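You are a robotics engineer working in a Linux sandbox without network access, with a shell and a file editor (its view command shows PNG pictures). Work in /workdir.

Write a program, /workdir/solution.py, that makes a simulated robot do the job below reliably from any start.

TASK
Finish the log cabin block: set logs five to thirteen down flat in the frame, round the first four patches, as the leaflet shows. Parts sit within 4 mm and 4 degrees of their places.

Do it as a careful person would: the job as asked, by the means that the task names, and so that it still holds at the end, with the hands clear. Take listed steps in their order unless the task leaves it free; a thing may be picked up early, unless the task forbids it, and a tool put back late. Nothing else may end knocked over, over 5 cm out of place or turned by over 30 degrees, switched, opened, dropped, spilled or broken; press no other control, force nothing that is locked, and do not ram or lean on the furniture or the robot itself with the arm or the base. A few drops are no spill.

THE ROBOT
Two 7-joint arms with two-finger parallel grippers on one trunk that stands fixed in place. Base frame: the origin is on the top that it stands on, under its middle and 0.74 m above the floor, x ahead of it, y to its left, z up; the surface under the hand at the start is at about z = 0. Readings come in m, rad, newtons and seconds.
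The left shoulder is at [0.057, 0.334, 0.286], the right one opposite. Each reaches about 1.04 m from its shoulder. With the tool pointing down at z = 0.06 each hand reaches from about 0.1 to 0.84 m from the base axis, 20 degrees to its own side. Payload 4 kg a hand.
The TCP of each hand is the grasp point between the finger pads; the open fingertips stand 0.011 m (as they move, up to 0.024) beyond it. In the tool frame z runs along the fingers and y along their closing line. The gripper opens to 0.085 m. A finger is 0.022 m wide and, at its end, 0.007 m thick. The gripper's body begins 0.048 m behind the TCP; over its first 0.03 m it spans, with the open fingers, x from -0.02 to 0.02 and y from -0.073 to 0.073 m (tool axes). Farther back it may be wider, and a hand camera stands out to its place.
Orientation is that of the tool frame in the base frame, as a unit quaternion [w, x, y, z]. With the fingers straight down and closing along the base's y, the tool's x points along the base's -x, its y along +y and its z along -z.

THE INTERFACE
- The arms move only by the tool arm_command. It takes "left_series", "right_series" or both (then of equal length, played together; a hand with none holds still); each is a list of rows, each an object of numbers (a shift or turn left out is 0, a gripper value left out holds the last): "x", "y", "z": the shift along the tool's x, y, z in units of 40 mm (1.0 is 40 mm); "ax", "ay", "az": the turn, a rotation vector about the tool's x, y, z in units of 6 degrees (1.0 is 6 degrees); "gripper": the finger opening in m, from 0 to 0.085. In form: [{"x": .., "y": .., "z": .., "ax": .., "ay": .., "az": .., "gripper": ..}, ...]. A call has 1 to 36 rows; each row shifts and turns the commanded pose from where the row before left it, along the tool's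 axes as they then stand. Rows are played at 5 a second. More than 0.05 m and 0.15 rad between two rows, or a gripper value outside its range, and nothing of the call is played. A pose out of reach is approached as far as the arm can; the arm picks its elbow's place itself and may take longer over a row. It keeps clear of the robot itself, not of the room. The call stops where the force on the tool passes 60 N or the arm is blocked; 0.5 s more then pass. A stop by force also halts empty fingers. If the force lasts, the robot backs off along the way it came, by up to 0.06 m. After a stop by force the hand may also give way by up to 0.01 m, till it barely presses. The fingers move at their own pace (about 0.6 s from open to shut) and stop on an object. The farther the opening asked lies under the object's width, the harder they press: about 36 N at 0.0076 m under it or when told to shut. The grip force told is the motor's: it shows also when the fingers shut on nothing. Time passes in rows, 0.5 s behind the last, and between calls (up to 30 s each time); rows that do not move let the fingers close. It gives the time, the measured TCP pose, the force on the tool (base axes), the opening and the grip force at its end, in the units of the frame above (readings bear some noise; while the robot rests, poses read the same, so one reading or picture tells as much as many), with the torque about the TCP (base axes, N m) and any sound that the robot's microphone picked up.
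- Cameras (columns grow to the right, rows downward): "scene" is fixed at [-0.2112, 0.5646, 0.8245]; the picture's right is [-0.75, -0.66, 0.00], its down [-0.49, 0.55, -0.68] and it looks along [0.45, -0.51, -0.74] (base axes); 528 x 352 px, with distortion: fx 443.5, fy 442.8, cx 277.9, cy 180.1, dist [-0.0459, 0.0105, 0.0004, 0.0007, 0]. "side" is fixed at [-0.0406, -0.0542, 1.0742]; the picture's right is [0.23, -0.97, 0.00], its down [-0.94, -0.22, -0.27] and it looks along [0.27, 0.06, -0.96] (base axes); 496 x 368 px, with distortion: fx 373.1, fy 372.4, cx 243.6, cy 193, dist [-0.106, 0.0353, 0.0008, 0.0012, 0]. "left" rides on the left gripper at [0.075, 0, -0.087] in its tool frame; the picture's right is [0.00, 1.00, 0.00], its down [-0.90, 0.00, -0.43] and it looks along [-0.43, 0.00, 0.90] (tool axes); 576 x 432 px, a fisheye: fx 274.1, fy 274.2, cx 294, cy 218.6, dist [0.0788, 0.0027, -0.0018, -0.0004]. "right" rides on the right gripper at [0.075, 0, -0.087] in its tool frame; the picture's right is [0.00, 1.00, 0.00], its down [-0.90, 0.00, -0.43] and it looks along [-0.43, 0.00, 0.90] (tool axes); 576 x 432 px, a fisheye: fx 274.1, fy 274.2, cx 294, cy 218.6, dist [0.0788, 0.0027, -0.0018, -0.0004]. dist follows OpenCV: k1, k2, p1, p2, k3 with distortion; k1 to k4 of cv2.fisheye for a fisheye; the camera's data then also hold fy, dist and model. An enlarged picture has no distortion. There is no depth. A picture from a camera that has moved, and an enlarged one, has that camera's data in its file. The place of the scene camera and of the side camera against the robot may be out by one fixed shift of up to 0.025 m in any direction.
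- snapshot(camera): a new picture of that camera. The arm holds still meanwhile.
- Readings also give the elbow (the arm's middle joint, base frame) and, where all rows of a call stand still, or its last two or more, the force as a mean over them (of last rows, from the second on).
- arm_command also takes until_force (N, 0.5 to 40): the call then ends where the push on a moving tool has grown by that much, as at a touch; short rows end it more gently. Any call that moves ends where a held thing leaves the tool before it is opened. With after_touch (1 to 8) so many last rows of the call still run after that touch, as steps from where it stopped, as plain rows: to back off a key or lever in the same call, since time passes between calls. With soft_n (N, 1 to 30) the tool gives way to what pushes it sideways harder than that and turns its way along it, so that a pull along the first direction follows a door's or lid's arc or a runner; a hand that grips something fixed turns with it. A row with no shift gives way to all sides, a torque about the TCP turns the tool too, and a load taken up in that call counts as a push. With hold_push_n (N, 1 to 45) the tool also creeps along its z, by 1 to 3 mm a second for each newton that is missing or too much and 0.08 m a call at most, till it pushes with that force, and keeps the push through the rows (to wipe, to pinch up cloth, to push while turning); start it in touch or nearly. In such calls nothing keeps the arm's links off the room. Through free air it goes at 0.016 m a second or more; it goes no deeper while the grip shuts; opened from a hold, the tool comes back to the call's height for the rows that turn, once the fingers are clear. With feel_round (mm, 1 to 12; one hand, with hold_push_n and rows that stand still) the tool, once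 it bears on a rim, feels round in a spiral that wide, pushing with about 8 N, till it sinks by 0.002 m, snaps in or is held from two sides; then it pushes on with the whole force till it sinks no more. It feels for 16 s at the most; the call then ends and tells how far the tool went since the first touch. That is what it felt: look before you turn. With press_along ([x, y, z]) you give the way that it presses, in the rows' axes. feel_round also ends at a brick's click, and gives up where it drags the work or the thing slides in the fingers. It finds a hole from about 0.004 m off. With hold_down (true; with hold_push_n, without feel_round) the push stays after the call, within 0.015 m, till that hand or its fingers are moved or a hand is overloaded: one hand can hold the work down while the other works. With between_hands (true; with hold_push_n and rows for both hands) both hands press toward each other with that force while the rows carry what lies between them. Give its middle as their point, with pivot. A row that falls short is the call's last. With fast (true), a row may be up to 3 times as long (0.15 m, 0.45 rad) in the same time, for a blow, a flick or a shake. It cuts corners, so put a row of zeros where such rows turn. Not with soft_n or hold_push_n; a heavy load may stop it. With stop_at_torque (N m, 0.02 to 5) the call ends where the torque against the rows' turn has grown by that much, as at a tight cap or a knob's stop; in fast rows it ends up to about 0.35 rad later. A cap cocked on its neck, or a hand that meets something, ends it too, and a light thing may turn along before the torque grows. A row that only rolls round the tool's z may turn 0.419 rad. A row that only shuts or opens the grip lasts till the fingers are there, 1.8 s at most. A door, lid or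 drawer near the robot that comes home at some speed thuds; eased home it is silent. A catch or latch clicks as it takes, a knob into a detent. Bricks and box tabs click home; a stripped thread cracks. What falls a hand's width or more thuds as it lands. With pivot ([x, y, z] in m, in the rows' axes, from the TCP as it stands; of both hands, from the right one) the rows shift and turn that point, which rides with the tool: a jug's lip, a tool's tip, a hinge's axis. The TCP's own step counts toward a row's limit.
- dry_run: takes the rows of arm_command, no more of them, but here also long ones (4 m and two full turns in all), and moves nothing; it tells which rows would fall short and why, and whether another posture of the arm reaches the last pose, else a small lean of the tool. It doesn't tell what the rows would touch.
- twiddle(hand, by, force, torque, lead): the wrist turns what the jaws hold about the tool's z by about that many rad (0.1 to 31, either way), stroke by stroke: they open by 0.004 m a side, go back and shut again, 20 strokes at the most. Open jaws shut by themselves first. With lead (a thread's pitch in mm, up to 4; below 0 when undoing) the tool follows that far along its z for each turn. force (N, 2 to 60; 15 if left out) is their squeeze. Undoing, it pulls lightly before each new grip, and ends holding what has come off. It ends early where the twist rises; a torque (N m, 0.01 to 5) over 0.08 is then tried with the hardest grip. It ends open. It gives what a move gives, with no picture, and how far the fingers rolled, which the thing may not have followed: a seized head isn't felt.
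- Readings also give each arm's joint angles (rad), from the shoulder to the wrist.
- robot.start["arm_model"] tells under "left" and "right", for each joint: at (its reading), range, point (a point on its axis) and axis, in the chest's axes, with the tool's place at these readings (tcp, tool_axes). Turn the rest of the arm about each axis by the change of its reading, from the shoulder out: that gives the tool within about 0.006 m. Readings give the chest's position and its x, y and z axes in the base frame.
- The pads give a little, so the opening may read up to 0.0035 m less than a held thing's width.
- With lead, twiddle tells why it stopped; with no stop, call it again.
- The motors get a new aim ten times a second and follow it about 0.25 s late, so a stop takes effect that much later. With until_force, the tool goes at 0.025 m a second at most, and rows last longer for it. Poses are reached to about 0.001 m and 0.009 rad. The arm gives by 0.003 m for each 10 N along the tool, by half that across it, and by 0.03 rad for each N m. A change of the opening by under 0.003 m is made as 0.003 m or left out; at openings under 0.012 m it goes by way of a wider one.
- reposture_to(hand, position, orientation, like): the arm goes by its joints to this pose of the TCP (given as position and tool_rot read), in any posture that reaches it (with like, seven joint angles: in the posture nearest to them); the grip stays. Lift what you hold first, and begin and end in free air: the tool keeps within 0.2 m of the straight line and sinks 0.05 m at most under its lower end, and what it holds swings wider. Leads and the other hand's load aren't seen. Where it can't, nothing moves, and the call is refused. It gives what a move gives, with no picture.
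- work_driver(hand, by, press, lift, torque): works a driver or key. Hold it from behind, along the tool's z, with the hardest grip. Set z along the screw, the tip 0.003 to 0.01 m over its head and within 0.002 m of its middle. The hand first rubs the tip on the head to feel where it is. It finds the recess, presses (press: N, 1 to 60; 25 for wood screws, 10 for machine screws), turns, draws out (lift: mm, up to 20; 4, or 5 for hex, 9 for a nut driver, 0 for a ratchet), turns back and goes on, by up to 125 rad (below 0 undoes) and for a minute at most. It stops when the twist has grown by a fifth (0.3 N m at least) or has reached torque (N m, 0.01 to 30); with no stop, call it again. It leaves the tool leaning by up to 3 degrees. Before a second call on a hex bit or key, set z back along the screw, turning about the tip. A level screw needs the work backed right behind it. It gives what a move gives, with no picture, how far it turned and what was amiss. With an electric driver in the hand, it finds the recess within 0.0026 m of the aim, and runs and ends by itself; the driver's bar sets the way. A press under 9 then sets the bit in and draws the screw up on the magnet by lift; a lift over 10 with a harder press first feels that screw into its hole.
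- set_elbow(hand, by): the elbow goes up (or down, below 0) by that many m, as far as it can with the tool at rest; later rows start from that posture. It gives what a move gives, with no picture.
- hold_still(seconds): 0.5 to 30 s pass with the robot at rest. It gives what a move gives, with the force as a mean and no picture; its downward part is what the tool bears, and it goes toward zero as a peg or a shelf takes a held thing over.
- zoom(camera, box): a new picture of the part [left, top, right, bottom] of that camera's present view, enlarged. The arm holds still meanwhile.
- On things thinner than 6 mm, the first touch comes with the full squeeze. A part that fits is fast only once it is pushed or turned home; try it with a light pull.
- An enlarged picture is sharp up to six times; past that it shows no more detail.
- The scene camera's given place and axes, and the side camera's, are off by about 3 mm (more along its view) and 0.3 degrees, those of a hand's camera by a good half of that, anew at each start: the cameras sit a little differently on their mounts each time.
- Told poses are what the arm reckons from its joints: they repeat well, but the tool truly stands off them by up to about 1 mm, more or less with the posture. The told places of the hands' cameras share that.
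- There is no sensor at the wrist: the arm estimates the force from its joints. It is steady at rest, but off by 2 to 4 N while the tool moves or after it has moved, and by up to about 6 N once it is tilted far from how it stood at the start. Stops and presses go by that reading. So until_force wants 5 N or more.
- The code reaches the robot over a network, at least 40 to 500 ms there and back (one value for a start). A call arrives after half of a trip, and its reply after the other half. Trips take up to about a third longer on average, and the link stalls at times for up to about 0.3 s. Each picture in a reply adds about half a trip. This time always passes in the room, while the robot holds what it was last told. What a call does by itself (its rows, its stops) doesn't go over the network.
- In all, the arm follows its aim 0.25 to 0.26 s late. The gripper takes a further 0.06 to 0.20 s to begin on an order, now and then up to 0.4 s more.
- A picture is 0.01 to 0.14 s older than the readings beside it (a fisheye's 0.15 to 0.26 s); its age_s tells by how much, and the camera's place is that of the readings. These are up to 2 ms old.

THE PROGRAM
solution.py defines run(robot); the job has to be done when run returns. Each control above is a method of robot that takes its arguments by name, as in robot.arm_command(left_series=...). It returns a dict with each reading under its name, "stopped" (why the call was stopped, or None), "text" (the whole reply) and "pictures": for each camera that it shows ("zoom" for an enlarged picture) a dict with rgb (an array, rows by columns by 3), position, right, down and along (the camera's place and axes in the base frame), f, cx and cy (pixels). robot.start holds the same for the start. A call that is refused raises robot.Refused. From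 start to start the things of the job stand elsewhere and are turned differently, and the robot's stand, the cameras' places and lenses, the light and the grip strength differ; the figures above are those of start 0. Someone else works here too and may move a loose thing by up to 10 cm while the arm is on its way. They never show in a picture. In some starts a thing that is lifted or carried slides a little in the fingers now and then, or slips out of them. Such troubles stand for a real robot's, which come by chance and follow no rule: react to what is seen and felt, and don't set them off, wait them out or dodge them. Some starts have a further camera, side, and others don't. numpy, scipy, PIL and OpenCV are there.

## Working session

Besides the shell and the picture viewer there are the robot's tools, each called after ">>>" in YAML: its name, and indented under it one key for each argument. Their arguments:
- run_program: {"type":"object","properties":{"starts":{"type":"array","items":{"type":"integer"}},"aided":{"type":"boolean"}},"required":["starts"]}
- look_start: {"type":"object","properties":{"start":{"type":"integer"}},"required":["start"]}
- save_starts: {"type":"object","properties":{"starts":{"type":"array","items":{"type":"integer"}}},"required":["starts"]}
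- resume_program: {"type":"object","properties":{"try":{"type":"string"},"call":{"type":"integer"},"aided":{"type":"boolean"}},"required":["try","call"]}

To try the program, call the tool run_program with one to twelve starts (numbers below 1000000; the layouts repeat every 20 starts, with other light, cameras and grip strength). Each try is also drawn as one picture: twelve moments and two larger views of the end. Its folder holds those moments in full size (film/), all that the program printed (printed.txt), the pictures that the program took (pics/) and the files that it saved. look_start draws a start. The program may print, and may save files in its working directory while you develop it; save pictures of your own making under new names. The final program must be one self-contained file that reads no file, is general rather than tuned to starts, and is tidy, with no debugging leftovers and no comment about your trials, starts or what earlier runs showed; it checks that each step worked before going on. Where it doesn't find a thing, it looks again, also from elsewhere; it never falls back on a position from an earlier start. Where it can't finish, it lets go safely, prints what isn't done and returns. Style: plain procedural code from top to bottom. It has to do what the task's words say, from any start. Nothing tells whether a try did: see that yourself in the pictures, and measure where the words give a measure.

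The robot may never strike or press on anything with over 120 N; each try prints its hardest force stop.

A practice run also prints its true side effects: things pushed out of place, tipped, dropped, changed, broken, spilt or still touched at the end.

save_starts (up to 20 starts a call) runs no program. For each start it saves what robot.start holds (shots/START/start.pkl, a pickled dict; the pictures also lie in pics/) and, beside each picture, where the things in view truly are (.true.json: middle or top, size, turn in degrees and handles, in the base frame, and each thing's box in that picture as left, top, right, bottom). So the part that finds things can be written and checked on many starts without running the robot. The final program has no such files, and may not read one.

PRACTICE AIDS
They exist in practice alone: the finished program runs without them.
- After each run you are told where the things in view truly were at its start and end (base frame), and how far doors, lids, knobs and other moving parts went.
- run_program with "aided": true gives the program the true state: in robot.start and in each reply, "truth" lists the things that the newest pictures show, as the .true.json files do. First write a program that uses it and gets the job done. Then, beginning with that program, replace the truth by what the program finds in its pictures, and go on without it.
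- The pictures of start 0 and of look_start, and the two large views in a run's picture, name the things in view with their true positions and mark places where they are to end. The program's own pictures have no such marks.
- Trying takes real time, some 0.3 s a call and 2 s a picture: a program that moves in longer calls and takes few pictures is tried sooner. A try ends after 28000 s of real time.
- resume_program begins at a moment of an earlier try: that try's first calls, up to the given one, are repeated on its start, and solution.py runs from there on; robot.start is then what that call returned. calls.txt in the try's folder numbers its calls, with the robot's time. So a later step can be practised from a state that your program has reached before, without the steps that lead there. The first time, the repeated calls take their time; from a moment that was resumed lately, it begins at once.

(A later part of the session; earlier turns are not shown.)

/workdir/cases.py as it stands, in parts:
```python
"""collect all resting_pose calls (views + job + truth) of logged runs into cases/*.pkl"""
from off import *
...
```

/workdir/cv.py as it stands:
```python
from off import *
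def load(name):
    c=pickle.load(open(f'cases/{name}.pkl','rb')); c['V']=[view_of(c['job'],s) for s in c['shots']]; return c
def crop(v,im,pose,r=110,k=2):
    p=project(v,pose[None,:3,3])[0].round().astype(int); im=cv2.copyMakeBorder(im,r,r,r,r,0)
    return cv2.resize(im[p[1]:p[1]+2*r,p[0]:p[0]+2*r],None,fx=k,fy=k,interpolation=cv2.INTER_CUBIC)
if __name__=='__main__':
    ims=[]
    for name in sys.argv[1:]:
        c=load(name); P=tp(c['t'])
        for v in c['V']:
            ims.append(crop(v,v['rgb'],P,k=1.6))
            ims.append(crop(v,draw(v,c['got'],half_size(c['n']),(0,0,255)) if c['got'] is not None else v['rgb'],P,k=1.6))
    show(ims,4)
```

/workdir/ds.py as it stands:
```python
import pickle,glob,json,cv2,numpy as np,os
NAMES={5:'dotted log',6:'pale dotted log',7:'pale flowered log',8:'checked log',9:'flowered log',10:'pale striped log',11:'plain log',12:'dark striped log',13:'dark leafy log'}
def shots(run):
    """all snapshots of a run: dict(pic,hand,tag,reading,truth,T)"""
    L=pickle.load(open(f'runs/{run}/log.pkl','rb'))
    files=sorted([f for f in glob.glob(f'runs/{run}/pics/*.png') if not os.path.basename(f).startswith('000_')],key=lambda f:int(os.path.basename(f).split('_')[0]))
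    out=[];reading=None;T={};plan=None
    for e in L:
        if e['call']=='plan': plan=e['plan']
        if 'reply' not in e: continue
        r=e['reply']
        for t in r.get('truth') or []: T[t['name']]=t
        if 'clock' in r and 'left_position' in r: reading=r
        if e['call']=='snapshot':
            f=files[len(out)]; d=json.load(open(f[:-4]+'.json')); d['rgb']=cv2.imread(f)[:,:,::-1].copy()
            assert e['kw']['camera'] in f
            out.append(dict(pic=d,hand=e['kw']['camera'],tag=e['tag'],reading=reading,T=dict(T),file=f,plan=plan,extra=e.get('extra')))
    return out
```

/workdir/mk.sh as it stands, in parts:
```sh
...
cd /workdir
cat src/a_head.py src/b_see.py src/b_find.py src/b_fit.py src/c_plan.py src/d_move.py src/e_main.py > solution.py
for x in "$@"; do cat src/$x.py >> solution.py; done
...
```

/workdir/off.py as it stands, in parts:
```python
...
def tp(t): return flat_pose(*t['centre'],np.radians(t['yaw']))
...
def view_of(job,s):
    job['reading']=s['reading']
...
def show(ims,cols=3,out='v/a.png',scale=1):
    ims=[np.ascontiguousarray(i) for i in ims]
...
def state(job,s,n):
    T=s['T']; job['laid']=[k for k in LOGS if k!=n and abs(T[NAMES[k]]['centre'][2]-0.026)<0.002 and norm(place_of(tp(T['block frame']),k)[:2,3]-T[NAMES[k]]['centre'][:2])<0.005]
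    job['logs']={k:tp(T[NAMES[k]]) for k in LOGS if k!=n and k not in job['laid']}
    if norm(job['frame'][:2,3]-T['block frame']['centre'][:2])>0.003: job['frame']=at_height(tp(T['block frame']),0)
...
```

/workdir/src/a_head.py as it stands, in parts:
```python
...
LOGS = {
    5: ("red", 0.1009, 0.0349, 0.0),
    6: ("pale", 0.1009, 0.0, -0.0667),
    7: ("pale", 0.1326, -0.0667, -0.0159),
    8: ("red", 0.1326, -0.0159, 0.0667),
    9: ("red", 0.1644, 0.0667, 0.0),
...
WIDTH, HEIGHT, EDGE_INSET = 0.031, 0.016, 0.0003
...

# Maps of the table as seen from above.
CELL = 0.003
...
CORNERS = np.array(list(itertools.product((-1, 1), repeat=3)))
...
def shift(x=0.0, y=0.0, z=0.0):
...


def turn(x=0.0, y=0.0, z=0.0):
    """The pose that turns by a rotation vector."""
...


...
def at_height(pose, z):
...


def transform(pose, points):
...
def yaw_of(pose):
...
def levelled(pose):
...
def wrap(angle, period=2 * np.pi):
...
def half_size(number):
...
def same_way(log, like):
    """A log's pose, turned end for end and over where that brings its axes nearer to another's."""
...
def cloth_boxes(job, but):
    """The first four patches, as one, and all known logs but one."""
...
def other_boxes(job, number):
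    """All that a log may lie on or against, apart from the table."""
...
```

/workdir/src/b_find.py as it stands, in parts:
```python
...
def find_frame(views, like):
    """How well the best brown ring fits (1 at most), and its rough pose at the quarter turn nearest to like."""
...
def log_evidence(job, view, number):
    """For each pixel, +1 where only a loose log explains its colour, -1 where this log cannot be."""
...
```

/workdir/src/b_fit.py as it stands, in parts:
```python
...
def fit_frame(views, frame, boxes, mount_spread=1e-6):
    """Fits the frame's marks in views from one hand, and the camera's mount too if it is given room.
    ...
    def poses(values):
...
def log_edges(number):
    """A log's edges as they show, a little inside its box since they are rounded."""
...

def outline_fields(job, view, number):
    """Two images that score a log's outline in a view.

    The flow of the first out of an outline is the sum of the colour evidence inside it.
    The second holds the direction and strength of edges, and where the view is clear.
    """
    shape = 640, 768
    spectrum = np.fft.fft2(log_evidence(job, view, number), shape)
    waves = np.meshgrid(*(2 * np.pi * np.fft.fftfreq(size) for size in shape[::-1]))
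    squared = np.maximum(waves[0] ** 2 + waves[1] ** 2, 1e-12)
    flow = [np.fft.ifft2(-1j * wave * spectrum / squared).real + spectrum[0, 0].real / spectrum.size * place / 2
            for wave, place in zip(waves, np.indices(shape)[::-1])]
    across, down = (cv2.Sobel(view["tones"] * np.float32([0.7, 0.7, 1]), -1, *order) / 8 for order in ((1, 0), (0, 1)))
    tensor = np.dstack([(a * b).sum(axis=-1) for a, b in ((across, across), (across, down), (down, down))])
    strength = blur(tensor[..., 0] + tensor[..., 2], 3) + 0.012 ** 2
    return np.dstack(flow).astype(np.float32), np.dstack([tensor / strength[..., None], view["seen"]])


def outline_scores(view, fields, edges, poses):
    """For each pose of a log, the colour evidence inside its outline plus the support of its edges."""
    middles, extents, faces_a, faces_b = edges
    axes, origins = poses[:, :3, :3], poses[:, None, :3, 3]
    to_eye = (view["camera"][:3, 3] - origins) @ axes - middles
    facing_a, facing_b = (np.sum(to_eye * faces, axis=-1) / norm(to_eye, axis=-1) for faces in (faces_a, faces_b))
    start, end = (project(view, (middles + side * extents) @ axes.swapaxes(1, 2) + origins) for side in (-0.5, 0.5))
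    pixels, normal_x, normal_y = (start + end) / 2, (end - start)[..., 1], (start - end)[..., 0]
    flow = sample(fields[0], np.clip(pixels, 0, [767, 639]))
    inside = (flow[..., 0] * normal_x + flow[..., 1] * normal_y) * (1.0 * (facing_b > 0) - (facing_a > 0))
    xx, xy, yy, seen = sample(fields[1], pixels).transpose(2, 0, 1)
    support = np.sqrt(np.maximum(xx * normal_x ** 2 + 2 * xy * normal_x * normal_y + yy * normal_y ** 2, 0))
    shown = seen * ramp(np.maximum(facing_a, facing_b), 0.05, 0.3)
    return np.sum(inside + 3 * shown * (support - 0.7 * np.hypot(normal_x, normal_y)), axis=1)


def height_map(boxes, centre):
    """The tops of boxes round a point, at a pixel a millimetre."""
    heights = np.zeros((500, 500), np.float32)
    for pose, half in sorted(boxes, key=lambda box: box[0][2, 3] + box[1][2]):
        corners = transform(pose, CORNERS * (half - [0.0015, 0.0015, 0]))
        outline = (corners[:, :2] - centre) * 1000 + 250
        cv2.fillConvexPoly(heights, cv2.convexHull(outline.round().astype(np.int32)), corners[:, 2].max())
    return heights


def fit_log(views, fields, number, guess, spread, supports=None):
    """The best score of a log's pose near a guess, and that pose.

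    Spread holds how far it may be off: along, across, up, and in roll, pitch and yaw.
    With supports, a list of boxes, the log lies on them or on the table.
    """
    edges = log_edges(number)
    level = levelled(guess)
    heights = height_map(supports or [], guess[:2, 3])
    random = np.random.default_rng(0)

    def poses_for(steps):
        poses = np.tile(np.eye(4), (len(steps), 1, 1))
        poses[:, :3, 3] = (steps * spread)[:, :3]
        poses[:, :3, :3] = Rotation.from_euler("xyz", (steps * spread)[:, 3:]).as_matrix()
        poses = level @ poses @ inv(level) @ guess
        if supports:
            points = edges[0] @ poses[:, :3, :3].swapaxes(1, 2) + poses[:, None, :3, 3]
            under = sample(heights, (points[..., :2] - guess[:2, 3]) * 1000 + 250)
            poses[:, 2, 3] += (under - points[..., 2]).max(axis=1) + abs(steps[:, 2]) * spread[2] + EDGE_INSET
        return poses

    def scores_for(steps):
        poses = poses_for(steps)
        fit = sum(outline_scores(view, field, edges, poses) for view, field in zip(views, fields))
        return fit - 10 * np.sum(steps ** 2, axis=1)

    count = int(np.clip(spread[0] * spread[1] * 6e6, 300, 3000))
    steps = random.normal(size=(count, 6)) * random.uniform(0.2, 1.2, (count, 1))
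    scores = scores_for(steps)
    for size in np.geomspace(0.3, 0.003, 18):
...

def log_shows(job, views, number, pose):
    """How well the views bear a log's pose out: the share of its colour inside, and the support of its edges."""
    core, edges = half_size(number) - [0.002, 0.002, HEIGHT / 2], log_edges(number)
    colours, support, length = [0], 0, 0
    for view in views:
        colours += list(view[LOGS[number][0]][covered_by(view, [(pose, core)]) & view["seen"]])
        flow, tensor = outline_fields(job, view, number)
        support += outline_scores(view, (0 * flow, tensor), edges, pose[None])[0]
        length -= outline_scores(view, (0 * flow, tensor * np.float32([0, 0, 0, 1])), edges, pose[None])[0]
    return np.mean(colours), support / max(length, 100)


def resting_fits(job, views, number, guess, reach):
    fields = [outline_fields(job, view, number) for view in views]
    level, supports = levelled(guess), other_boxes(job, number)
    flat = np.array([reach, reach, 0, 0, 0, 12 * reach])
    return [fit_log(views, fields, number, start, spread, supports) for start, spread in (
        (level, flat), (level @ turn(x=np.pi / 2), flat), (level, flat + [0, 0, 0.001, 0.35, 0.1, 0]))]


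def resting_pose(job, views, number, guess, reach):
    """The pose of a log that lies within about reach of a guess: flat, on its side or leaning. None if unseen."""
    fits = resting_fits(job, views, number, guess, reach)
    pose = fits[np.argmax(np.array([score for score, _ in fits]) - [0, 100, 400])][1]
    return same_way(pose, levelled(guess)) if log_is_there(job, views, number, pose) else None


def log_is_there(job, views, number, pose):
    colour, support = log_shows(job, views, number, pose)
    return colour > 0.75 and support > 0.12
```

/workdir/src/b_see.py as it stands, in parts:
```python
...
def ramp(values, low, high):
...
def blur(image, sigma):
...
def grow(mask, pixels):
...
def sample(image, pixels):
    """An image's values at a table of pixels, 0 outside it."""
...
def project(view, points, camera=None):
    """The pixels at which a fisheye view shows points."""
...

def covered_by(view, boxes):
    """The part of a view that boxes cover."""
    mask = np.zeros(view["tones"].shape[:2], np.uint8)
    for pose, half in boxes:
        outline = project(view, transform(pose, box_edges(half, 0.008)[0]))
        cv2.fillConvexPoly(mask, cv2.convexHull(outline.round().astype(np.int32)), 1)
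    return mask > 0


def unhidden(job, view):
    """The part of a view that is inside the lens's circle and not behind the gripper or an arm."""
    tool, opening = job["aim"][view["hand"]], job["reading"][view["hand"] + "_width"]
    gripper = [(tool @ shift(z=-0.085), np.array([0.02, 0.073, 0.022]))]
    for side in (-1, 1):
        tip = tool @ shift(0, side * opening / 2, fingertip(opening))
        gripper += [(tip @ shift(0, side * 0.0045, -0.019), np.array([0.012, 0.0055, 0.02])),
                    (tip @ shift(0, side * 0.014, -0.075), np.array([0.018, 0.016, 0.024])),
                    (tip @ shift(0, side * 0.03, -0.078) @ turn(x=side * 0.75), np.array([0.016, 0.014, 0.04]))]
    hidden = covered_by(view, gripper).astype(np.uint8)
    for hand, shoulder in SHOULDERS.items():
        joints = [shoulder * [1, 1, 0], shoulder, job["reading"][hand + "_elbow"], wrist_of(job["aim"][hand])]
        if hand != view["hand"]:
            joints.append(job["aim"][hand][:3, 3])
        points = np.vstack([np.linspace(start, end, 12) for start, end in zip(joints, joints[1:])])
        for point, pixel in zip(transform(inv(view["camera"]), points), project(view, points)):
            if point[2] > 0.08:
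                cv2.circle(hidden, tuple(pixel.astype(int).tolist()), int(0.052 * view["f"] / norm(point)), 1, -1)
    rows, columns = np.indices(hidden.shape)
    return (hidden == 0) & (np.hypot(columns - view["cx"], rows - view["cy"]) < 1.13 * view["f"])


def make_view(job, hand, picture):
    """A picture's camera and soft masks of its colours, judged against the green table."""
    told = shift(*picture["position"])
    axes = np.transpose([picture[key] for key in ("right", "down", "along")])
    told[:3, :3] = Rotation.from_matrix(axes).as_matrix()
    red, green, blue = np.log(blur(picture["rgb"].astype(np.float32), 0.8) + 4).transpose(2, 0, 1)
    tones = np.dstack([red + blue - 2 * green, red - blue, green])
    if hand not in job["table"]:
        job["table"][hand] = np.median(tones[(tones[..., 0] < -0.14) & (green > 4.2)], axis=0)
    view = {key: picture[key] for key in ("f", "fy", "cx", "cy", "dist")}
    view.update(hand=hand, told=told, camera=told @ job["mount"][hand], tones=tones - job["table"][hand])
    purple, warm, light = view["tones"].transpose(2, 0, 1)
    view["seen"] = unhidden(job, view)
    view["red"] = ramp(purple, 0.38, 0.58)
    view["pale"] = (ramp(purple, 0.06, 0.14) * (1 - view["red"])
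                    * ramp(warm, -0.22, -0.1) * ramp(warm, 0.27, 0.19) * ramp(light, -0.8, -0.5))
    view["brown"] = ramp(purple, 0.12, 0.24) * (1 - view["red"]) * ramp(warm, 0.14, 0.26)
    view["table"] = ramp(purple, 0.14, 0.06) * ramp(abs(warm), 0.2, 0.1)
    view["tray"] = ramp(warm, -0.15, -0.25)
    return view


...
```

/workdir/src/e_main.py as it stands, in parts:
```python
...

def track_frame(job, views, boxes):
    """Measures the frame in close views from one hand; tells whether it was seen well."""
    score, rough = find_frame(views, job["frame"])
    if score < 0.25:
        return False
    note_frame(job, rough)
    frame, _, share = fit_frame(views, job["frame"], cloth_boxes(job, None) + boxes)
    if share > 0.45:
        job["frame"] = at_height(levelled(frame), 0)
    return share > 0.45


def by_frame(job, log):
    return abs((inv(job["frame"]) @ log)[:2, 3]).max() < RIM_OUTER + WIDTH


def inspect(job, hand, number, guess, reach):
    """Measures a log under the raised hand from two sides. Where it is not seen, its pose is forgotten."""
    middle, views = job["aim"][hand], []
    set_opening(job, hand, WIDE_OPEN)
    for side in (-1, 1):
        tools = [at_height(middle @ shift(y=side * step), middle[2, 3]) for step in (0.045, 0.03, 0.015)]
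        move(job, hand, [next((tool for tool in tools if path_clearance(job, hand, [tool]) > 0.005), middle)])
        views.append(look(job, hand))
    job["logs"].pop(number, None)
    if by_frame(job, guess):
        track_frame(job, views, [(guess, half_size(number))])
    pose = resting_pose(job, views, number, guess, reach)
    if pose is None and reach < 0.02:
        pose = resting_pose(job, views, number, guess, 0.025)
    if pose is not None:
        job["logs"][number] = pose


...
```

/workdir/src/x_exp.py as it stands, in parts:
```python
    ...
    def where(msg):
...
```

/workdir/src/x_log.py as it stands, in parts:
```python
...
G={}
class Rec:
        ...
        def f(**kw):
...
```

```bash
cd /workdir && python3 - <<'E'
def sub(f,a,b):
    s=open(f).read(); assert s.count(a)==1,(f,a,s.count(a)); open(f,'w').write(s.replace(a,b))
def between(f,a,b,new):
    s=open(f).read(); i=s.index(a); j=s.index(b,i) if b else len(s); open(f,'w').write(s[:i]+new+s[j:])
A,B,Fi,F,C,D,M=[f'src/{x}.py' for x in('a_head','b_see','b_find','b_fit','c_plan','d_move','e_main')]
between(B,'def covered_by','def unhidden','''def pixel_rays(view):
    """The direction in the base frame in which each pixel of a fisheye view looks."""
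    rows, columns = np.indices(view["tones"].shape[:2])
    x, y = (columns - view["cx"]) / view["f"], (rows - view["cy"]) / view["fy"]
    radius, angles = np.hypot(x, y) + 1e-9, np.linspace(0, 1.6, 200)
    angle = np.interp(radius, angles * np.polyval([*view["dist"][::-1], 1], angles * angles), angles)
    return np.dstack([x, y, radius / np.tan(angle)]) @ view["camera"][:3, :3].T


def heights_seen(view, boxes):
    """For each pixel, the height at which it first meets one of the boxes; -1 where it meets none."""
    heights, eye = np.full(view["tones"].shape[:2], -1, np.float32), view["camera"][:3, 3]
    for pose, half in boxes:
        grid = np.mgrid[-1:1:9j, -1:1:9j, -1:1:2j].reshape(3, -1).T
        outline = np.maximum(project(view, transform(pose, grid * half)), 2).astype(int)
        (left, top), (right, bottom) = outline.min(axis=0) - 2, outline.max(axis=0) + 3
        rays = view["rays"][top:bottom, left:right]
        local = np.tensordot(pose[:3, :3], rays, (0, 2)) + 1e-12
        walls = [(side * half - transform(inv(pose), eye))[:, None, None] / local for side in (-1, 1)]
        enter, leave = np.minimum(*walls).max(axis=0), np.maximum(*walls).min(axis=0)
        met = np.where((0 < enter) & (enter < leave), eye[2] + enter * rays[..., 2], -1)
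        heights[top:bottom, left:right] = np.maximum(heights[top:bottom, left:right], met)
    return heights


def covered_by(view, boxes):
    return heights_seen(view, boxes) > -1


''')
sub(B,'''    view["seen"] = unhidden(job, view)
''','''    view["rays"] = pixel_rays(view)
    view["seen"] = unhidden(job, view)
''')
between(F,'def outline_fields','def height_map','''def outline_fields(job, view, number):
    """Three images that score a log's outline in a view.

    The flow of the first out of an outline is the sum of the colour evidence inside it. The second
    holds the direction and strength of edges, the third the height below which an edge is hidden.
    """
    shape = 640, 768
    spectrum = np.fft.rfft2(log_evidence(job, view, number), shape)
    waves = np.meshgrid(2 * np.pi * np.fft.rfftfreq(shape[1]), 2 * np.pi * np.fft.fftfreq(shape[0]))
    squared = np.maximum(waves[0] ** 2 + waves[1] ** 2, 1e-12)
    flow = [np.fft.irfft2(-1j * wave * spectrum / squared) + spectrum[0, 0].real * place / (2 * place.size)
            for wave, place in zip(waves, np.indices(shape)[::-1])]
    across, down = (cv2.Sobel(view["tones"] * np.float32([0.7, 0.7, 1]), -1, *order) / 8 for order in ((1, 0), (0, 1)))
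    tensor = np.dstack([(a * b).sum(axis=-1) for a, b in ((across, across), (across, down), (down, down))])
    strength = blur(tensor[..., 0] + tensor[..., 2], 3) + 0.012 ** 2
    hidden_below = np.where(view["seen"], np.maximum(heights_seen(view, other_boxes(job, number)), 0), 1)
    return np.dstack(flow).astype(np.float32), tensor / strength[..., None], hidden_below.astype(np.float32)


def outline_terms(view, fields, edges, poses):
    """For each pose of a log: the colour evidence inside its outline, its edges' support, and their shown length."""
    middles, extents, faces_a, faces_b = edges
    axes, origins = poses[:, :3, :3], poses[:, None, :3, 3]
    to_eye = (view["camera"][:3, 3] - origins) @ axes - middles
    facing_a, facing_b = (np.sum(to_eye * faces, axis=-1) / norm(to_eye, axis=-1) for faces in (faces_a, faces_b))
    ends = [(middles + side * extents) @ axes.swapaxes(1, 2) + origins for side in (-0.5, 0.5)]
    start, end = (project(view, points) for points in ends)
    pixels, normal_x, normal_y = (start + end) / 2, (end - start)[..., 1], (start - end)[..., 0]
    flow = sample(fields[0], np.clip(pixels, 0, [767, 639]))
    inside = (flow[..., 0] * normal_x + flow[..., 1] * normal_y) * (1.0 * (facing_b > 0) - (facing_a > 0))
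    xx, xy, yy = sample(fields[1], pixels).transpose(2, 0, 1)
    support = np.sqrt(np.maximum(xx * normal_x ** 2 + 2 * xy * normal_x * normal_y + yy * normal_y ** 2, 0))
    shown = ramp(np.maximum(facing_a, facing_b), 0.05, 0.3)
    shown *= ramp(ends[0][..., 2] - 1 + sample(1 - fields[2], pixels), -Q[0], -Q[1])
    length = np.hypot(normal_x, normal_y)
    return inside.sum(axis=1), np.sum(shown * (support - Q[2] * length), axis=1), np.sum(shown * length, axis=1)


def outline_scores(view, fields, edges, poses):
    colour, support, _ = outline_terms(view, fields, edges, poses)
    return colour + Q[3] * support


''')
between(F,'def log_shows','def resting_fits','''def log_shows(job, views, number, pose):
    """How well the views bear a log's pose out: the share of its colour inside, and the support of its edges."""
    core = pose, half_size(number) - [0.002, 0.002, HEIGHT / 2 - 0.001]
    colours = [view[LOGS[number][0]][covered_by(view, [core]) & view["seen"]] for view in views]
    _, support, length = np.sum([outline_terms(view, outline_fields(job, view, number), log_edges(number), pose[None])
                                 for view in views], axis=0)[:, 0]
    return np.concatenate([[0], *colours]).mean(), support / max(length, 100)


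''')
between(F,'def resting_fits','def log_is_there','''def resting_fits(job, views, number, guess, reach):
    fields = [outline_fields(job, view, number) for view in views]
    level, supports = levelled(guess), other_boxes(job, number)
    flat = np.array([reach, reach, 0, 0, 0, 12 * reach])
    leaning = flat + [0, 0, 0.001, 0.2, 0.07, 0]
    return [fit_log(views, fields, number, level @ turn(x=roll), spread, supports)
            for roll, spread in ((0, flat), (np.pi / 2, flat), (0, leaning), (-0.65, leaning), (0.65, leaning))]


def resting_pose(job, views, number, guess, reach):
    """The pose of a log that lies within about reach of a guess: flat, on its side or leaning. None if unseen."""
    fits = resting_fits(job, views, number, guess, reach)
    pose = fits[np.argmax(np.array([score for score, _ in fits]) - [0, 100, 400, 400, 400])][1]
    return same_way(pose, levelled(guess)) if log_is_there(job, views, number, pose) else None


''')
sub(A,'# Maps of the table','Q = [0.005, 0.002, 0.7, 3]\n# Maps of the table')
between(M,'def track_frame','def by_frame','''def track_frame(job, views, boxes):
    """Measures the frame in close views from one hand; tells whether it was seen well."""
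    fits = [fit_frame(views, start, cloth_boxes({**job, "frame": start}, None) + boxes)
            for start in (job["frame"], find_frame(views, job["frame"])[1])]
    frame, _, share = max(fits, key=lambda fit: fit[2])
    if share > 0.45:
        job["frame"] = at_height(levelled(frame), 0)
    return share > 0.45


''')
E
cat > t23.py <<'E'
# refit the logged cases; args: part nparts [filter] ; env Q
from cv import *
import glob,os
src=open('src/e_main.py').read(); exec(src[src.index('def track_frame'):src.index('def inspect')])
if os.environ.get('Q'): Q[:]=eval(os.environ['Q'])
np.set_printoptions(precision=1); part,parts=map(int,sys.argv[1:3]); out=[]; t0=time.time()
names=[os.path.basename(f)[:-4] for f in sorted(glob.glob('cases/*.pkl'))]
if len(sys.argv)>3: names=[n for n in names if any(a in n for a in sys.argv[3:])]
for name in names[part::parts]:
    c=pickle.load(open(f'cases/{name}.pkl','rb')); job,n=c['job'],c['n']; P=tp(c['t'])
    if len(c['shots'])<2 or not(by_frame(job,P) or c['t']['tilt']%180): continue
    V=[view_of(job,s) for s in c['shots']]; Ft=at_height(tp(c['T']['block frame']),0)
    track_frame(job,V,[(c['guess'],half_size(n))])
    guess=c['guess'] if norm(c['guess'][:2,3]-P[:2,3])<3*c['reach']+0.002 else P
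    fits=resting_fits(job,V,n,guess,c['reach'])
    out.append(dict(name=name,n=n,P=P,tilt=min(c['t']['tilt'],180-c['t']['tilt']),fits=fits,frame=job['frame'],Ft=Ft,q=[log_shows(job,V,n,max(fits,key=lambda f:f[0])[1])]))
pickle.dump(out,open(f'res{part}.pkl','wb')); print(len(out),time.time()-t0)
E
cat > t24.py <<'E'
from off import *
np.set_printoptions(precision=1)
R=sorted(sum((pickle.load(open(f'res{i}.pkl','rb')) for i in(0,1)),[]),key=lambda r:r['name']); E=[]; G=[]
for r in R:
    s=np.array([f[0] for f in r['fits']]); k=2+s[2:].argmax(); tl=lambda p:np.degrees(np.arccos(min(1,abs(p[2,2]))))
    P=shift(*(r['frame'][:3,3]-r['Ft'][:3,3]))@r['P']
    def d(p): D=inv(P)@levelled(p); return np.r_[D[:3,3]*1e3,np.degrees(wrap(yaw_of(D),np.pi))]
    if r['tilt']==0:
        e=d(r['fits'][0][1]); E.append(e); g=s[k]-s[0] if tl(r['fits'][k][1])>1.8 else 0; G.append(g)
        if norm(e[:3])>2 or g>200 or s[1]>s[0]-200 or r['q'][0][1]<0.25: print(r['name'],r['n'],'flat',e,round(s[0]),(s[1:]-s[0]).round(),'t%.0f'%tl(r['fits'][k][1]),np.array(r['q'][0])*10)
    else:
        k=1 if r['tilt']==90 else k
        print(r['name'],r['n'],'T',r['tilt'],'t%.0f'%tl(r['fits'][k][1]),d(r['fits'][k][1]),round(s[0]),(s[1:]-s[0]).round(),np.array(r['q'][0])*10)
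E=np.array(E); np.set_printoptions(precision=2); print(len(E),'rms',np.sqrt((E**2).mean(0)),'med',np.median(abs(E),0),'gain',np.percentile(G,[50,90,100]))
E
cat > rr.sh <<'E'
export OMP_NUM_THREADS=1 OPENBLAS_NUM_THREADS=1
python3 t23.py 0 2 "$@" & python3 t23.py 1 2 "$@"; wait; python3 t24.py
E
sh rr.sh
```

```text
59 245.73447442054749
72 296.0285711288452
011_40_081 13 flat [ 2.2 -0.4  0.5 -0.4] 20304 [-6837.   328.  -477.   509.] t22 [10.  5.]
011_43_017 5 flat [-1.6 -1.4  0.  -0.1] 10450 [-4061.   323.   211.  -653.] t7 [10.   5.6]
011_43_033 7 flat [ 0.5 -0.9  0.   0.2] 1009 [-1320.   202.  -185.  -332.] t9 [9.9 4.4]
011_43_073 12 flat [-2.8  0.2  0.  -0.1] 20704 [-6488.   262.    49.  -961.] t4 [10.   5.5]
011_43_081 13 flat [ 0.7  0.5 -0.  -0.4] 19862 [-6412.   181.  -758.   349.] t22 [10.   4.5]
013_42_016 5 T 37 t43 [ 0.4 -0.2  1.4  0.1] 9375 [-2199.  1123.    94.  1254.] [10.   3.4]
013_42_018 5 T 37 t37 [-1.9  0.3  0.6  0.2] 10346 [-3333.   246.   180.   686.] [10.   3.9]
013_42_023 5 T 90 t90 [-0.9 -0.7 -0.5  0.1] 5692 [2270.  677.   37.  749.] [10.   4.3]
013_42_027 5 T 90 t90 [-0.8 -0.4 -0.5 -0.1] 6862 [1615.  631.  121.  637.] [10.   3.7]
013_45_031 5 flat [ 1.5 -1.   0.   0.1] 10587 [-3957.   203.   -61.  -717.] t6 [10.   5.1]
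013_45_089 6 T 17 t16 [-0.4 -0.7 -0.2  0. ] 14986 [-4472.  3296.  3177.   674.] [9.9 7.9]
013_45_091 6 T 17 t17 [-0.6 -0.4 -0.1  0.2] 7063 [-1989.  3122.  2403.  2970.] [10.   7.4]
013_45_136 8 flat [-0.8  0.7  0.  -0. ] 13001 [-4492.   266.   -20.  -713.] t11 [10.   4.3]
013_45_143 9 T 22 t16 [-0.3 -0.1 -0.8  0.1] 10547 [-3011.   812.   155.   800.] [8.9 2.2]
013_45_145 9 T 22 t16 [ 0.6 -0.3 -1.   0.1] 11813 [-3062.  1475.   667.  1460.] [8.9 2.9]
013_45_172 9 flat [ 0.5 -0.4  0.   0.1] 12424 [-2716.   415.  -383.   392.] t14 [8.7 4. ]
013_48_016 5 flat [ 0.8  0.1  0.  -0.6] 5881 [-2346.    -3.  -174.  -110.] t0 [10.   2.5]
013_48_081 8 flat [-0.1 -1.7 -0.   0.7] 12971 [-4917.   310.    53.  -702.] t11 [9.7 4.8]
013_48_088 9 flat [-0.5 -0.4  0.   0.1] 5187 [-1245.    -5.  -365.  -410.] t0 [8.7 2. ]
013_48_090 9 flat [-0.4 -0.3  0.   0.1] 4874 [-1059.    -4.  -291.  -278.] t0 [8.7 1.8]
013_48_130 12 flat [-1.4  0.2  0.  -0.2] 16733 [-5734.  1158.  1069.   624.] t14 [10.   5.7]
013_48_132 12 flat [-0.3  0.1  0.   0.2] 19254 [-6209.   616.   623.   545.] t17 [10.   4.1]
013_48_141 13 flat [-0.   0.1  0.  -0.5] 21154 [-7219.   354.  -652.   365.] t22 [10.   5.2]
013_49_024 5 flat [-0.3 -0.6  0.   0.3] 11418 [-3251.   244.  -216.  -117.] t4 [10.   4.3]
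013_49_051 7 flat [-2.4  0.1  0.  -0.4] 1195 [-1237.    -3.  -142.  -208.] t0 [9.9 5.1]
013_49_089 9 flat [ 0.1 -0.6  0.  -0.5] 12621 [-3843.   -12.  -122.  -114.] t0 [8.9 2.5]
013_49_091 9 flat [-0.1 -0.5  0.  -0.5] 13133 [-3659.   -11.  -524. -1269.] t0 [8.9 2.4]
013_49_108 10 T 39 t43 [-3.6 -0.4  1.3 -0.2] 269 [  65.  583.  795. 1106.] [10.   3.9]
013_49_110 10 T 39 t43 [-4.3 -0.5  1.3 -0.2] 325 [ 374.  453.  683. 1186.] [10.   3.9]
013_53_061 8 flat [-0.1 -0.5  0.   0.1] 12274 [-4342.   462.   328.  -670.] t11 [9.9 5.3]
013_53_070 9 flat [ 0.4  0.2 -0.  -0.5] 12031 [-3181.  -103.  -738.  -200.] t10 [8.8 2.3]
013_53_083 10 T 8 t8 [ 0.6  0.7 -0.4  0. ] 2130 [-1688.  1152.   418.  -451.] [10.   5.1]
013_53_085 10 T 8 t8 [ 0.7  0.8 -0.4 -0. ] 2070 [-1455.   949.    77.   -65.] [10.   5.1]
013_53_097 11 T 20 t12 [-4.2  0.2  3.2  0.2] 938 [-1109.  1997.  1950.   156.] [10.   7.1]
013_53_099 11 T 20 t17 [-0.4 -0.1  0.1  0.2] 1711 [-1959.  1537.  1508.  -186.] [10.   7.9]
013_53_103 11 flat [-0.3 -0.3  0.   0.7] 1444 [-2195.   582.    64.   477.] t12 [10.   6.5]
117 rms [0.83 0.59 0.05 0.41] med [0.5  0.39 0.   0.25] gain [   0.    250.78 1157.51]
```

```bash
cd /workdir && cat > ed.py <<'E'
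def sub(f,a,b):
    s=open(f).read(); assert s.count(a)==1,(f,a,s.count(a)); open(f,'w').write(s.replace(a,b))
def between(f,a,b,new):
    s=open(f).read(); i=s.index(a); j=s.index(b,i) if b else len(s); open(f,'w').write(s[:i]+new+s[j:])
A,B,Fi,F,C,D,M=[f'src/{x}.py' for x in('a_head','b_see','b_find','b_fit','c_plan','d_move','e_main')]
E
python3 - <<'E'
from ed import *
between(F,'def height_map','def log_shows','''def height_map(boxes, centre):
    """The tops of boxes round a point, at a pixel a millimetre."""
    heights = np.zeros((500, 500), np.float32)
    for pose, half in sorted(boxes, key=lambda box: box[0][2, 3] + box[1][2]):
        corners = transform(pose, CORNERS * (half - [Q[6], Q[6], 0]))
        outline = (corners[:, :2] - centre) * 1000 + 250
        cv2.fillConvexPoly(heights, cv2.convexHull(outline.round().astype(np.int32)), corners[:, 2].max())
    return heights


def settle(number, poses, heights, centre):
    """How far each pose of a log must rise to touch a height map, and the gap that it would then tip into."""
    grid = np.mgrid[-1:1:15j, -1:1:13j, -1:1:5j].reshape(3, -1).T
    skin = grid[abs(grid[:, 1:]).max(axis=1) == 1] * (half_size(number) - EDGE_INSET)
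    offsets = (skin @ poses[:, :3, :3].swapaxes(1, 2)).astype(np.float32)
    under = sample(heights, (offsets[..., :2] + (poses[:, None, :2, 3] - centre)) * 1000 + 250)
    gaps = offsets[..., 2] - under
    yaws = np.arctan2(poses[:, 1, 0], poses[:, 0, 0])[:, None].astype(np.float32)
    along = (offsets[..., 0] * np.cos(yaws) + offsets[..., 1] * np.sin(yaws)) / (LOGS[number][1] / WIDTH)
    across = offsets[..., 1] * np.cos(yaws) - offsets[..., 0] * np.sin(yaws)
    halves = [np.min(gaps + (side * lever < 0), axis=1)
              for lever in (along, across, along + across, along - across) for side in (-1, 1)]
    lowest = gaps.min(axis=1)
    return EDGE_INSET - lowest - poses[:, 2, 3], np.max(halves, axis=0) - lowest


def fit_log(views, fields, number, guess, spread, supports=None):
    """The best score of a log's pose near a guess, and that pose.

    Spread holds how far it may be off: along, across, up, and in roll, pitch and yaw.
    With supports, a list of boxes, the log rests on them or on the table.
    """
    edges, level = log_edges(number), levelled(guess)
    heights = height_map(supports or [], guess[:2, 3])
    random = np.random.default_rng(0)

    def tried(steps):
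        poses = np.tile(np.eye(4), (len(steps), 1, 1))
        poses[:, :3, 3] = (steps * spread)[:, :3]
        poses[:, :3, :3] = Rotation.from_euler("xyz", (steps * spread)[:, 3:]).as_matrix()
        poses, cost = level @ poses @ inv(level) @ guess, 10 * np.sum(steps ** 2, axis=1)
        if supports:
            rise, gap = settle(number, poses, heights, guess[:2, 3])
            poses[:, 2, 3] += rise + abs(steps[:, 2]) * spread[2]
            cost += Q[4] * np.clip(gap - Q[5], 0, 0.004)
        return sum(outline_scores(view, field, edges, poses) for view, field in zip(views, fields)) - cost, poses

    count = int(np.clip(spread[0] * spread[1] * 6e6, 300, 3000))
    steps = random.normal(size=(count, 6)) * random.uniform(0.2, 1.2, (count, 1))
    scores = tried(steps)[0]
    for size in np.geomspace(0.3, 0.003, 18):
        best = np.argsort(-scores)[:20]
        a, b, c = steps[random.choice(best, (3, 120))]
        new = a + 0.7 * (b - c) + size * random.normal(size=a.shape) * random.uniform(size=a.shape) ** 2
        steps, scores = np.vstack([steps[best], new]), np.r_[scores[best], tried(new)[0]]
    return scores.max(), tried(steps[[scores.argmax()]])[1][0]


''')
sub(A,'Q = [0.005, 0.002, 0.7, 3]','Q = [0.005, 0.002, 0.7, 3, 5e5, 0.001, 0.0015]')
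E
sh rr.sh
```

```text
59 289.0564670562744
72 334.86899518966675
011_40_081 13 flat [ 2.3 -0.4  0.  -0.4] 20300 [-6832.   150.  -630.   -72.] t4 [10.   4.8]
011_43_017 5 flat [-1.6 -1.4  0.  -0.1] 10450 [-4061.   227.   138.  -818.] t4 [10.   5.6]
011_43_073 12 flat [-2.8  0.2  0.  -0.1] 20704 [-6489.   260.   -82. -1141.] t4 [10.   5.5]
013_42_016 5 T 37 t38 [-0.  -0.2  0.7  0.1] 9387 [-2214.   708.   411.   862.] [10.   1.8]
013_42_018 5 T 37 t37 [-1.8  0.3  0.6  0.1] 9733 [-2720.   411.   344.  1299.] [10.   3.9]
013_42_023 5 T 90 t90 [-0.9 -0.7 -0.5  0.1] 4624 [3338. 1495. 3159. 1648.] [10.   4.3]
013_42_027 5 T 90 t90 [-0.8 -0.4 -0.5 -0.1] 5726 [ 2751.   -20. -1052.  1207.] [10.   3.7]
013_45_089 6 T 17 t16 [-0.5 -0.8  0.1  0. ] 12987 [-3951.  5231.  5227.  5123.] [9.9 7.6]
013_45_091 6 T 17 t16 [-0.5 -0.4 -0.3  0.2] 6748 [-2092.  3233.  3058.  3240.] [10.   7.3]
013_45_143 9 T 22 t16 [-0.3 -0.2 -0.4  0.1] 10457 [-2922.   893.   203.   888.] [8.9 2.2]
013_45_145 9 T 22 t17 [ 0.5 -0.3 -0.9  0.1] 11521 [-2770.  1756.   883.  1651.] [8.9 2.9]
013_45_172 9 flat [ 0.5 -0.4  0.   0.1] 12424 [-2716.   183. -2385.    43.] t4 [8.6 2.5]
013_48_016 5 flat [ 0.9  0.1  0.  -0.6] 5882 [-2347.    -7.  -105.  -110.] t0 [10.   2.5]
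013_48_088 9 flat [-0.5 -0.4  0.   0.1] 5187 [-1245.    -3.  -114.  -596.] t0 [8.7 2. ]
013_48_090 9 flat [-0.4 -0.3  0.   0.1] 4874 [-1058.    -2. -2289. -2279.] t0 [8.7 1.8]
013_48_130 12 flat [-1.3  0.2  0.1 -0.2] 16739 [-5741.   997.  1013.   521.] t15 [10.   5.4]
013_48_132 12 flat [-0.3  0.   0.   0.2] 19253 [-6209.   101.   199.   529.] t30 [10.   3.5]
013_49_024 5 flat [-0.3 -0.6  0.   0.3] 11418 [-3251.   245. -1781. -1032.] t4 [10.   4.3]
013_49_051 7 flat [-2.4  0.1  0.  -0.4] 1195 [-1238.    -4.  -137.  -153.] t0 [9.9 5.1]
013_49_067 8 flat [-2.3 -0.3  0.   0. ] 12921 [-4811.    43.  -677.   -85.] t2 [10.   4.6]
013_49_089 9 flat [ 0.1 -0.6  0.  -0.5] 12621 [-3843.    -8.  -114.  -114.] t0 [8.9 2.5]
013_49_091 9 flat [-0.1 -0.5  0.  -0.5] 13133 [-3659.    -4.  -615. -3268.] t0 [8.9 2.4]
013_49_108 10 T 39 t83 [-0.4  4.9  3.  -0.3] 53 [ 284.    2. -183.  855.] [10.   3.8]
013_49_110 10 T 39 t37 [-4.4 -0.9  0.6 -0.2] 176 [522.  -1. 773. 923.] [10.   2.9]
013_51_016 5 flat [ 0.6  0.4  0.  -0.5] 5339 [-2174.    -7.  -121.  -108.] t0 [10.   2.4]
013_53_070 9 flat [ 0.4  0.3  0.  -0.5] 12031 [-3182.    -6. -1084.  -190.] t0 [8.8 2.3]
013_53_083 10 T 8 t8 [ 0.8  0.8 -0.4  0.1] 2130 [-1688.  1136.  1047. -1250.] [10.  5.]
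013_53_085 10 T 8 t8 [ 0.7  0.8 -0.4  0. ] 2071 [-1456.   925.   855.   729.] [10.  5.]
013_53_097 11 T 20 t14 [-4.  -0.1  3.3  0.2] 891 [-1061.  1940.  1944.   -88.] [10.  7.]
013_53_099 11 T 20 t17 [-0.4 -0.1  0.1  0.2] 707 [-954. 2534. 2486.  418.] [10.   7.9]
013_53_103 11 flat [-0.4 -0.3  0.   0.7] 1445 [-2198.   595. -1945.   474.] t12 [10.   6.4]
117 rms [0.86 0.59 0.01 0.4 ] med [0.52 0.38 0.   0.22] gain [   0.    151.56 1013.09]
```

```bash
cd /workdir && cat > t25.py <<'E'
from cv import *
R={r['name']:r for i in(0,1) for r in pickle.load(open(f'res{i}.pkl','rb'))}; ims=[]
for a in sys.argv[1:]:
    name,k=a.split(':'); c=load(name); r=R[name]; job=c['job']; job['frame']=r['frame']; n=c['n']
    for v in c['V']:
        fl=outline_fields(job,v,n); ctr=r['fits'][0][1]; p=project(v,ctr[None,:3,3])[0]; K=3; W,H=75,150
        base=cv2.warpAffine(v['rgb'],np.array([[K,0,-K*(p[0]-W/2)],[0,K,-K*(p[1]-H)]]),(W*K,2*H*K),flags=cv2.INTER_CUBIC); base=(255*(base/255.)**0.7).astype(np.uint8); ims.append(base)
        for kk in(0,int(k)):
            pose=r['fits'][kk][1]; im=base.copy(); E=log_edges(n)
            for i in range(E.shape[1]):
                _,s,l=[x[0] for x in outline_terms(v,fl,E[:,i:i+1],pose[None])]
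                if l>0.3:
                    q=(project(v,transform(pose,E[0,i:i+1]))[0]-[p[0]-W/2,p[1]-H])*K; g=s/l
                    cv2.circle(im,tuple(q.round().astype(int).tolist()),2,(0,255,0) if g>0.3 else (255,255,0) if g>0 else (0,0,255),-1)
            ims.append(im)
show(ims,6)
E
python3 t25.py 013_48_130:2
```

```text
(no output)
```

View /workdir/v/a.png

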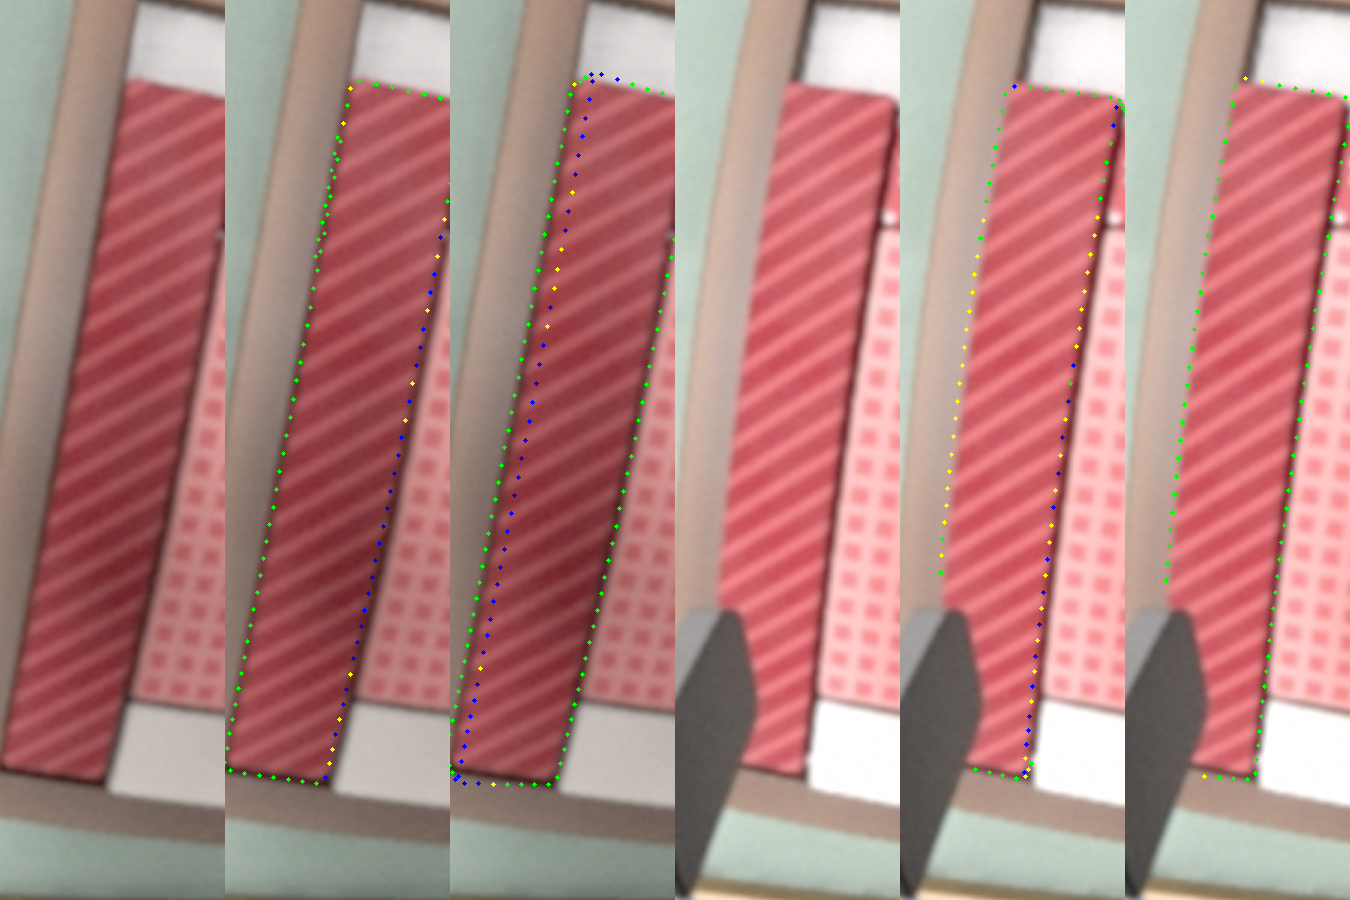

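```bash
cd /workdir && python3 - <<'E'
from ed import *
sub(F,'def resting_fits','''def views_agree(views, number, pose):
    """How well two views agree on the pattern of a log's upper face if it lies at a pose (1 at most)."""
    up, half = abs(pose[2, :3]).argmax(), half_size(number)
    face = np.insert(np.mgrid[-0.95:0.95:120j, -0.75:0.75:16j].transpose(1, 2, 0), up, np.sign(pose[2, up]), axis=-1)
    patterns, clear = [], True
    for view in views:
        pixels = project(view, transform(pose, face * half))
        patch = sample(view["tones"], pixels)
        patterns.append(patch - blur(patch, 2.5))
        clear &= sample(grow(~view["seen"], 6).astype(np.float32), pixels) == 0
    first, second = patterns[0][clear], patterns[-1][clear]
    return np.sum(first * second) / (norm(first) * norm(second) + 1e-6)


def resting_fits''')
E
cat > t26.py <<'E'
from cv import *
R=sorted(sum((pickle.load(open(f'res{i}.pkl','rb')) for i in(0,1)),[]),key=lambda r:r['name']); import collections; A=collections.defaultdict(list)
tl=lambda p:np.degrees(np.arccos(min(1,abs(p[2,2]))))
for r in R:
    c=load(r['name']); a=np.array([views_agree(c['V'],r['n'],p) for _,p in r['fits']]); s=np.array([f[0] for f in r['fits']]); t=np.array([tl(p) for _,p in r['fits']])
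    if r['tilt']==0: A[r['n']].append(a[0])
    if r['tilt'] or (s-s[0])[t>1.8].max()>150: print(r['name'],r['n'],'T',r['tilt'],t.round(),(s-s[0]).round(),a)
for n in sorted(A): print(n,len(A[n]),np.percentile(A[n],[0,20,50]))
E
python3 t26.py
```

```text
011_40_073 12 T 0 [ 0. 90.  3. 11. 34.] [    0. -6456.   156.  -532.  -923.] [ 0.93 -0.59  0.84  0.56  0.03]
011_40_081 13 T 0 [ 0. 90.  4. 33. 17.] [    0. -6832.   150.  -630.   -72.] [0.98 0.07 0.91 0.44 0.47]
011_43_017 5 T 0 [ 0. 90.  4.  4. 32.] [    0. -4061.   227.   138.  -818.] [ 0.99 -0.26  0.96  0.96  0.11]
011_43_073 12 T 0 [ 0. 90.  4. 15. 30.] [    0. -6489.   260.   -82. -1141.] [ 0.94 -0.11  0.83  0.35 -0.05]
013_42_016 5 T 37 [ 0. 90. 38. 35. 38.] [    0. -2214.   708.   411.   862.] [ 0.08 -0.18  0.69  0.92  0.71]
013_42_018 5 T 37 [ 0. 90.  7.  6. 37.] [    0. -2720.   411.   344.  1299.] [ 0.07 -0.09  0.37  0.36  0.91]
013_42_023 5 T 90 [ 0. 90. 45. 90. 45.] [   0. 3338. 1495. 3159. 1648.] [ 0.17  0.91  0.01  0.96 -0.  ]
013_42_027 5 T 90 [ 0. 90.  0. 32. 34.] [    0.  2751.   -20. -1052.  1207.] [0.16 0.96 0.17 0.18 0.27]
013_45_031 5 T 0 [ 0. 90.  4.  4. 30.] [    0. -3957.   179.    92.  -955.] [ 0.96 -0.26  0.95  0.95  0.15]
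013_45_089 6 T 17 [ 0. 90. 16. 16. 16.] [    0. -3951.  5231.  5227.  5123.] [-0.01  0.26  0.92  0.93  0.92]
013_45_091 6 T 17 [ 0. 90. 16. 16. 16.] [    0. -2092.  3233.  3058.  3240.] [0.06 0.63 0.9  0.9  0.92]
013_45_136 8 T 0 [ 0. 90.  4.  4. 32.] [    0. -4491.   184.  -311.  -707.] [0.98 0.96 0.91 0.64 0.26]
013_45_143 9 T 22 [ 0. 90. 16. 31. 17.] [    0. -2922.   893.   203.   888.] [0.56 0.15 0.97 0.4  0.95]
013_45_145 9 T 22 [ 0. 90. 17. 29. 18.] [    0. -2770.  1756.   883.  1651.] [0.75 0.18 0.96 0.43 0.97]
013_45_172 9 T 0 [ 0. 90.  4. 33.  4.] [    0. -2716.   183. -2385.    43.] [ 0.98 -0.52  0.97  0.11  0.97]
013_48_130 12 T 0 [ 0. 90. 14. 15. 32.] [    0. -5741.   997.  1013.   521.] [ 0.99 -0.82  0.79  0.79  0.42]
013_48_132 12 T 0 [ 0. 90.  4. 13. 30.] [    0. -6209.   101.   199.   529.] [ 0.97 -0.42  0.91  0.62  0.16]
013_49_024 5 T 0 [ 0. 90.  4. 18. 32.] [    0. -3251.   245. -1781. -1032.] [0.94 0.89 0.8  0.12 0.21]
013_49_042 6 T 0 [ 0. 90.  4. 32.  4.] [   0. -807.  150. -400. -140.] [0.94 0.59 0.9  0.23 0.86]
013_49_108 10 T 39 [ 0. 90.  2.  1. 83.] [   0.  284.    2. -183.  855.] [-0.06 -0.14 -0.05 -0.08  0.06]
013_49_110 10 T 39 [ 0. 90.  0. 69. 37.] [  0. 522.  -1. 773. 923.] [-0.16 -0.08 -0.15  0.22  0.79]
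013_51_034 6 T 0 [ 0. 90.  4. 32. 83.] [    0. -1056.   154.  -495.  -121.] [0.87 0.62 0.74 0.19 0.51]
013_53_083 10 T 8 [ 0. 90.  8.  8. 85.] [    0. -1688.  1136.  1047. -1250.] [ 0.68 -0.03  0.9   0.9   0.59]
013_53_085 10 T 8 [ 0. 90.  8.  8.  7.] [    0. -1456.   925.   855.   729.] [0.67 0.09 0.87 0.87 0.87]
013_53_097 11 T 20 [ 0. 90. 16. 14. 28.] [    0. -1061.  1940.  1944.   -88.] [-0.38  0.34 -0.01  0.25  0.43]
013_53_099 11 T 20 [ 0. 90. 17. 16. 29.] [   0. -954. 2534. 2486.  418.] [-0.14  0.22  0.03  0.03  0.18]
013_53_103 11 T 0 [ 0. 90. 12. 40. 31.] [    0. -2198.   595. -1945.   474.] [-0.02 -0.15  0.26  0.16  0.04]
013_53_119 12 T 0 [ 0. 90.  4. 11. 29.] [    0. -6539.   164.  -191. -1733.] [ 0.94 -0.59  0.85  0.55  0.04]
5 19 [0.94 0.97 0.98]
6 21 [0.73 0.85 0.89]
7 15 [0.79 0.83 0.87]
8 17 [0.87 0.96 0.97]
9 20 [0.97 0.98 0.99]
10 6 [0.79 0.81 0.9 ]
11 6 [-0.11 -0.07  0.03]
12 8 [0.92 0.93 0.94]
13 5 [0.93 0.96 0.97]
```

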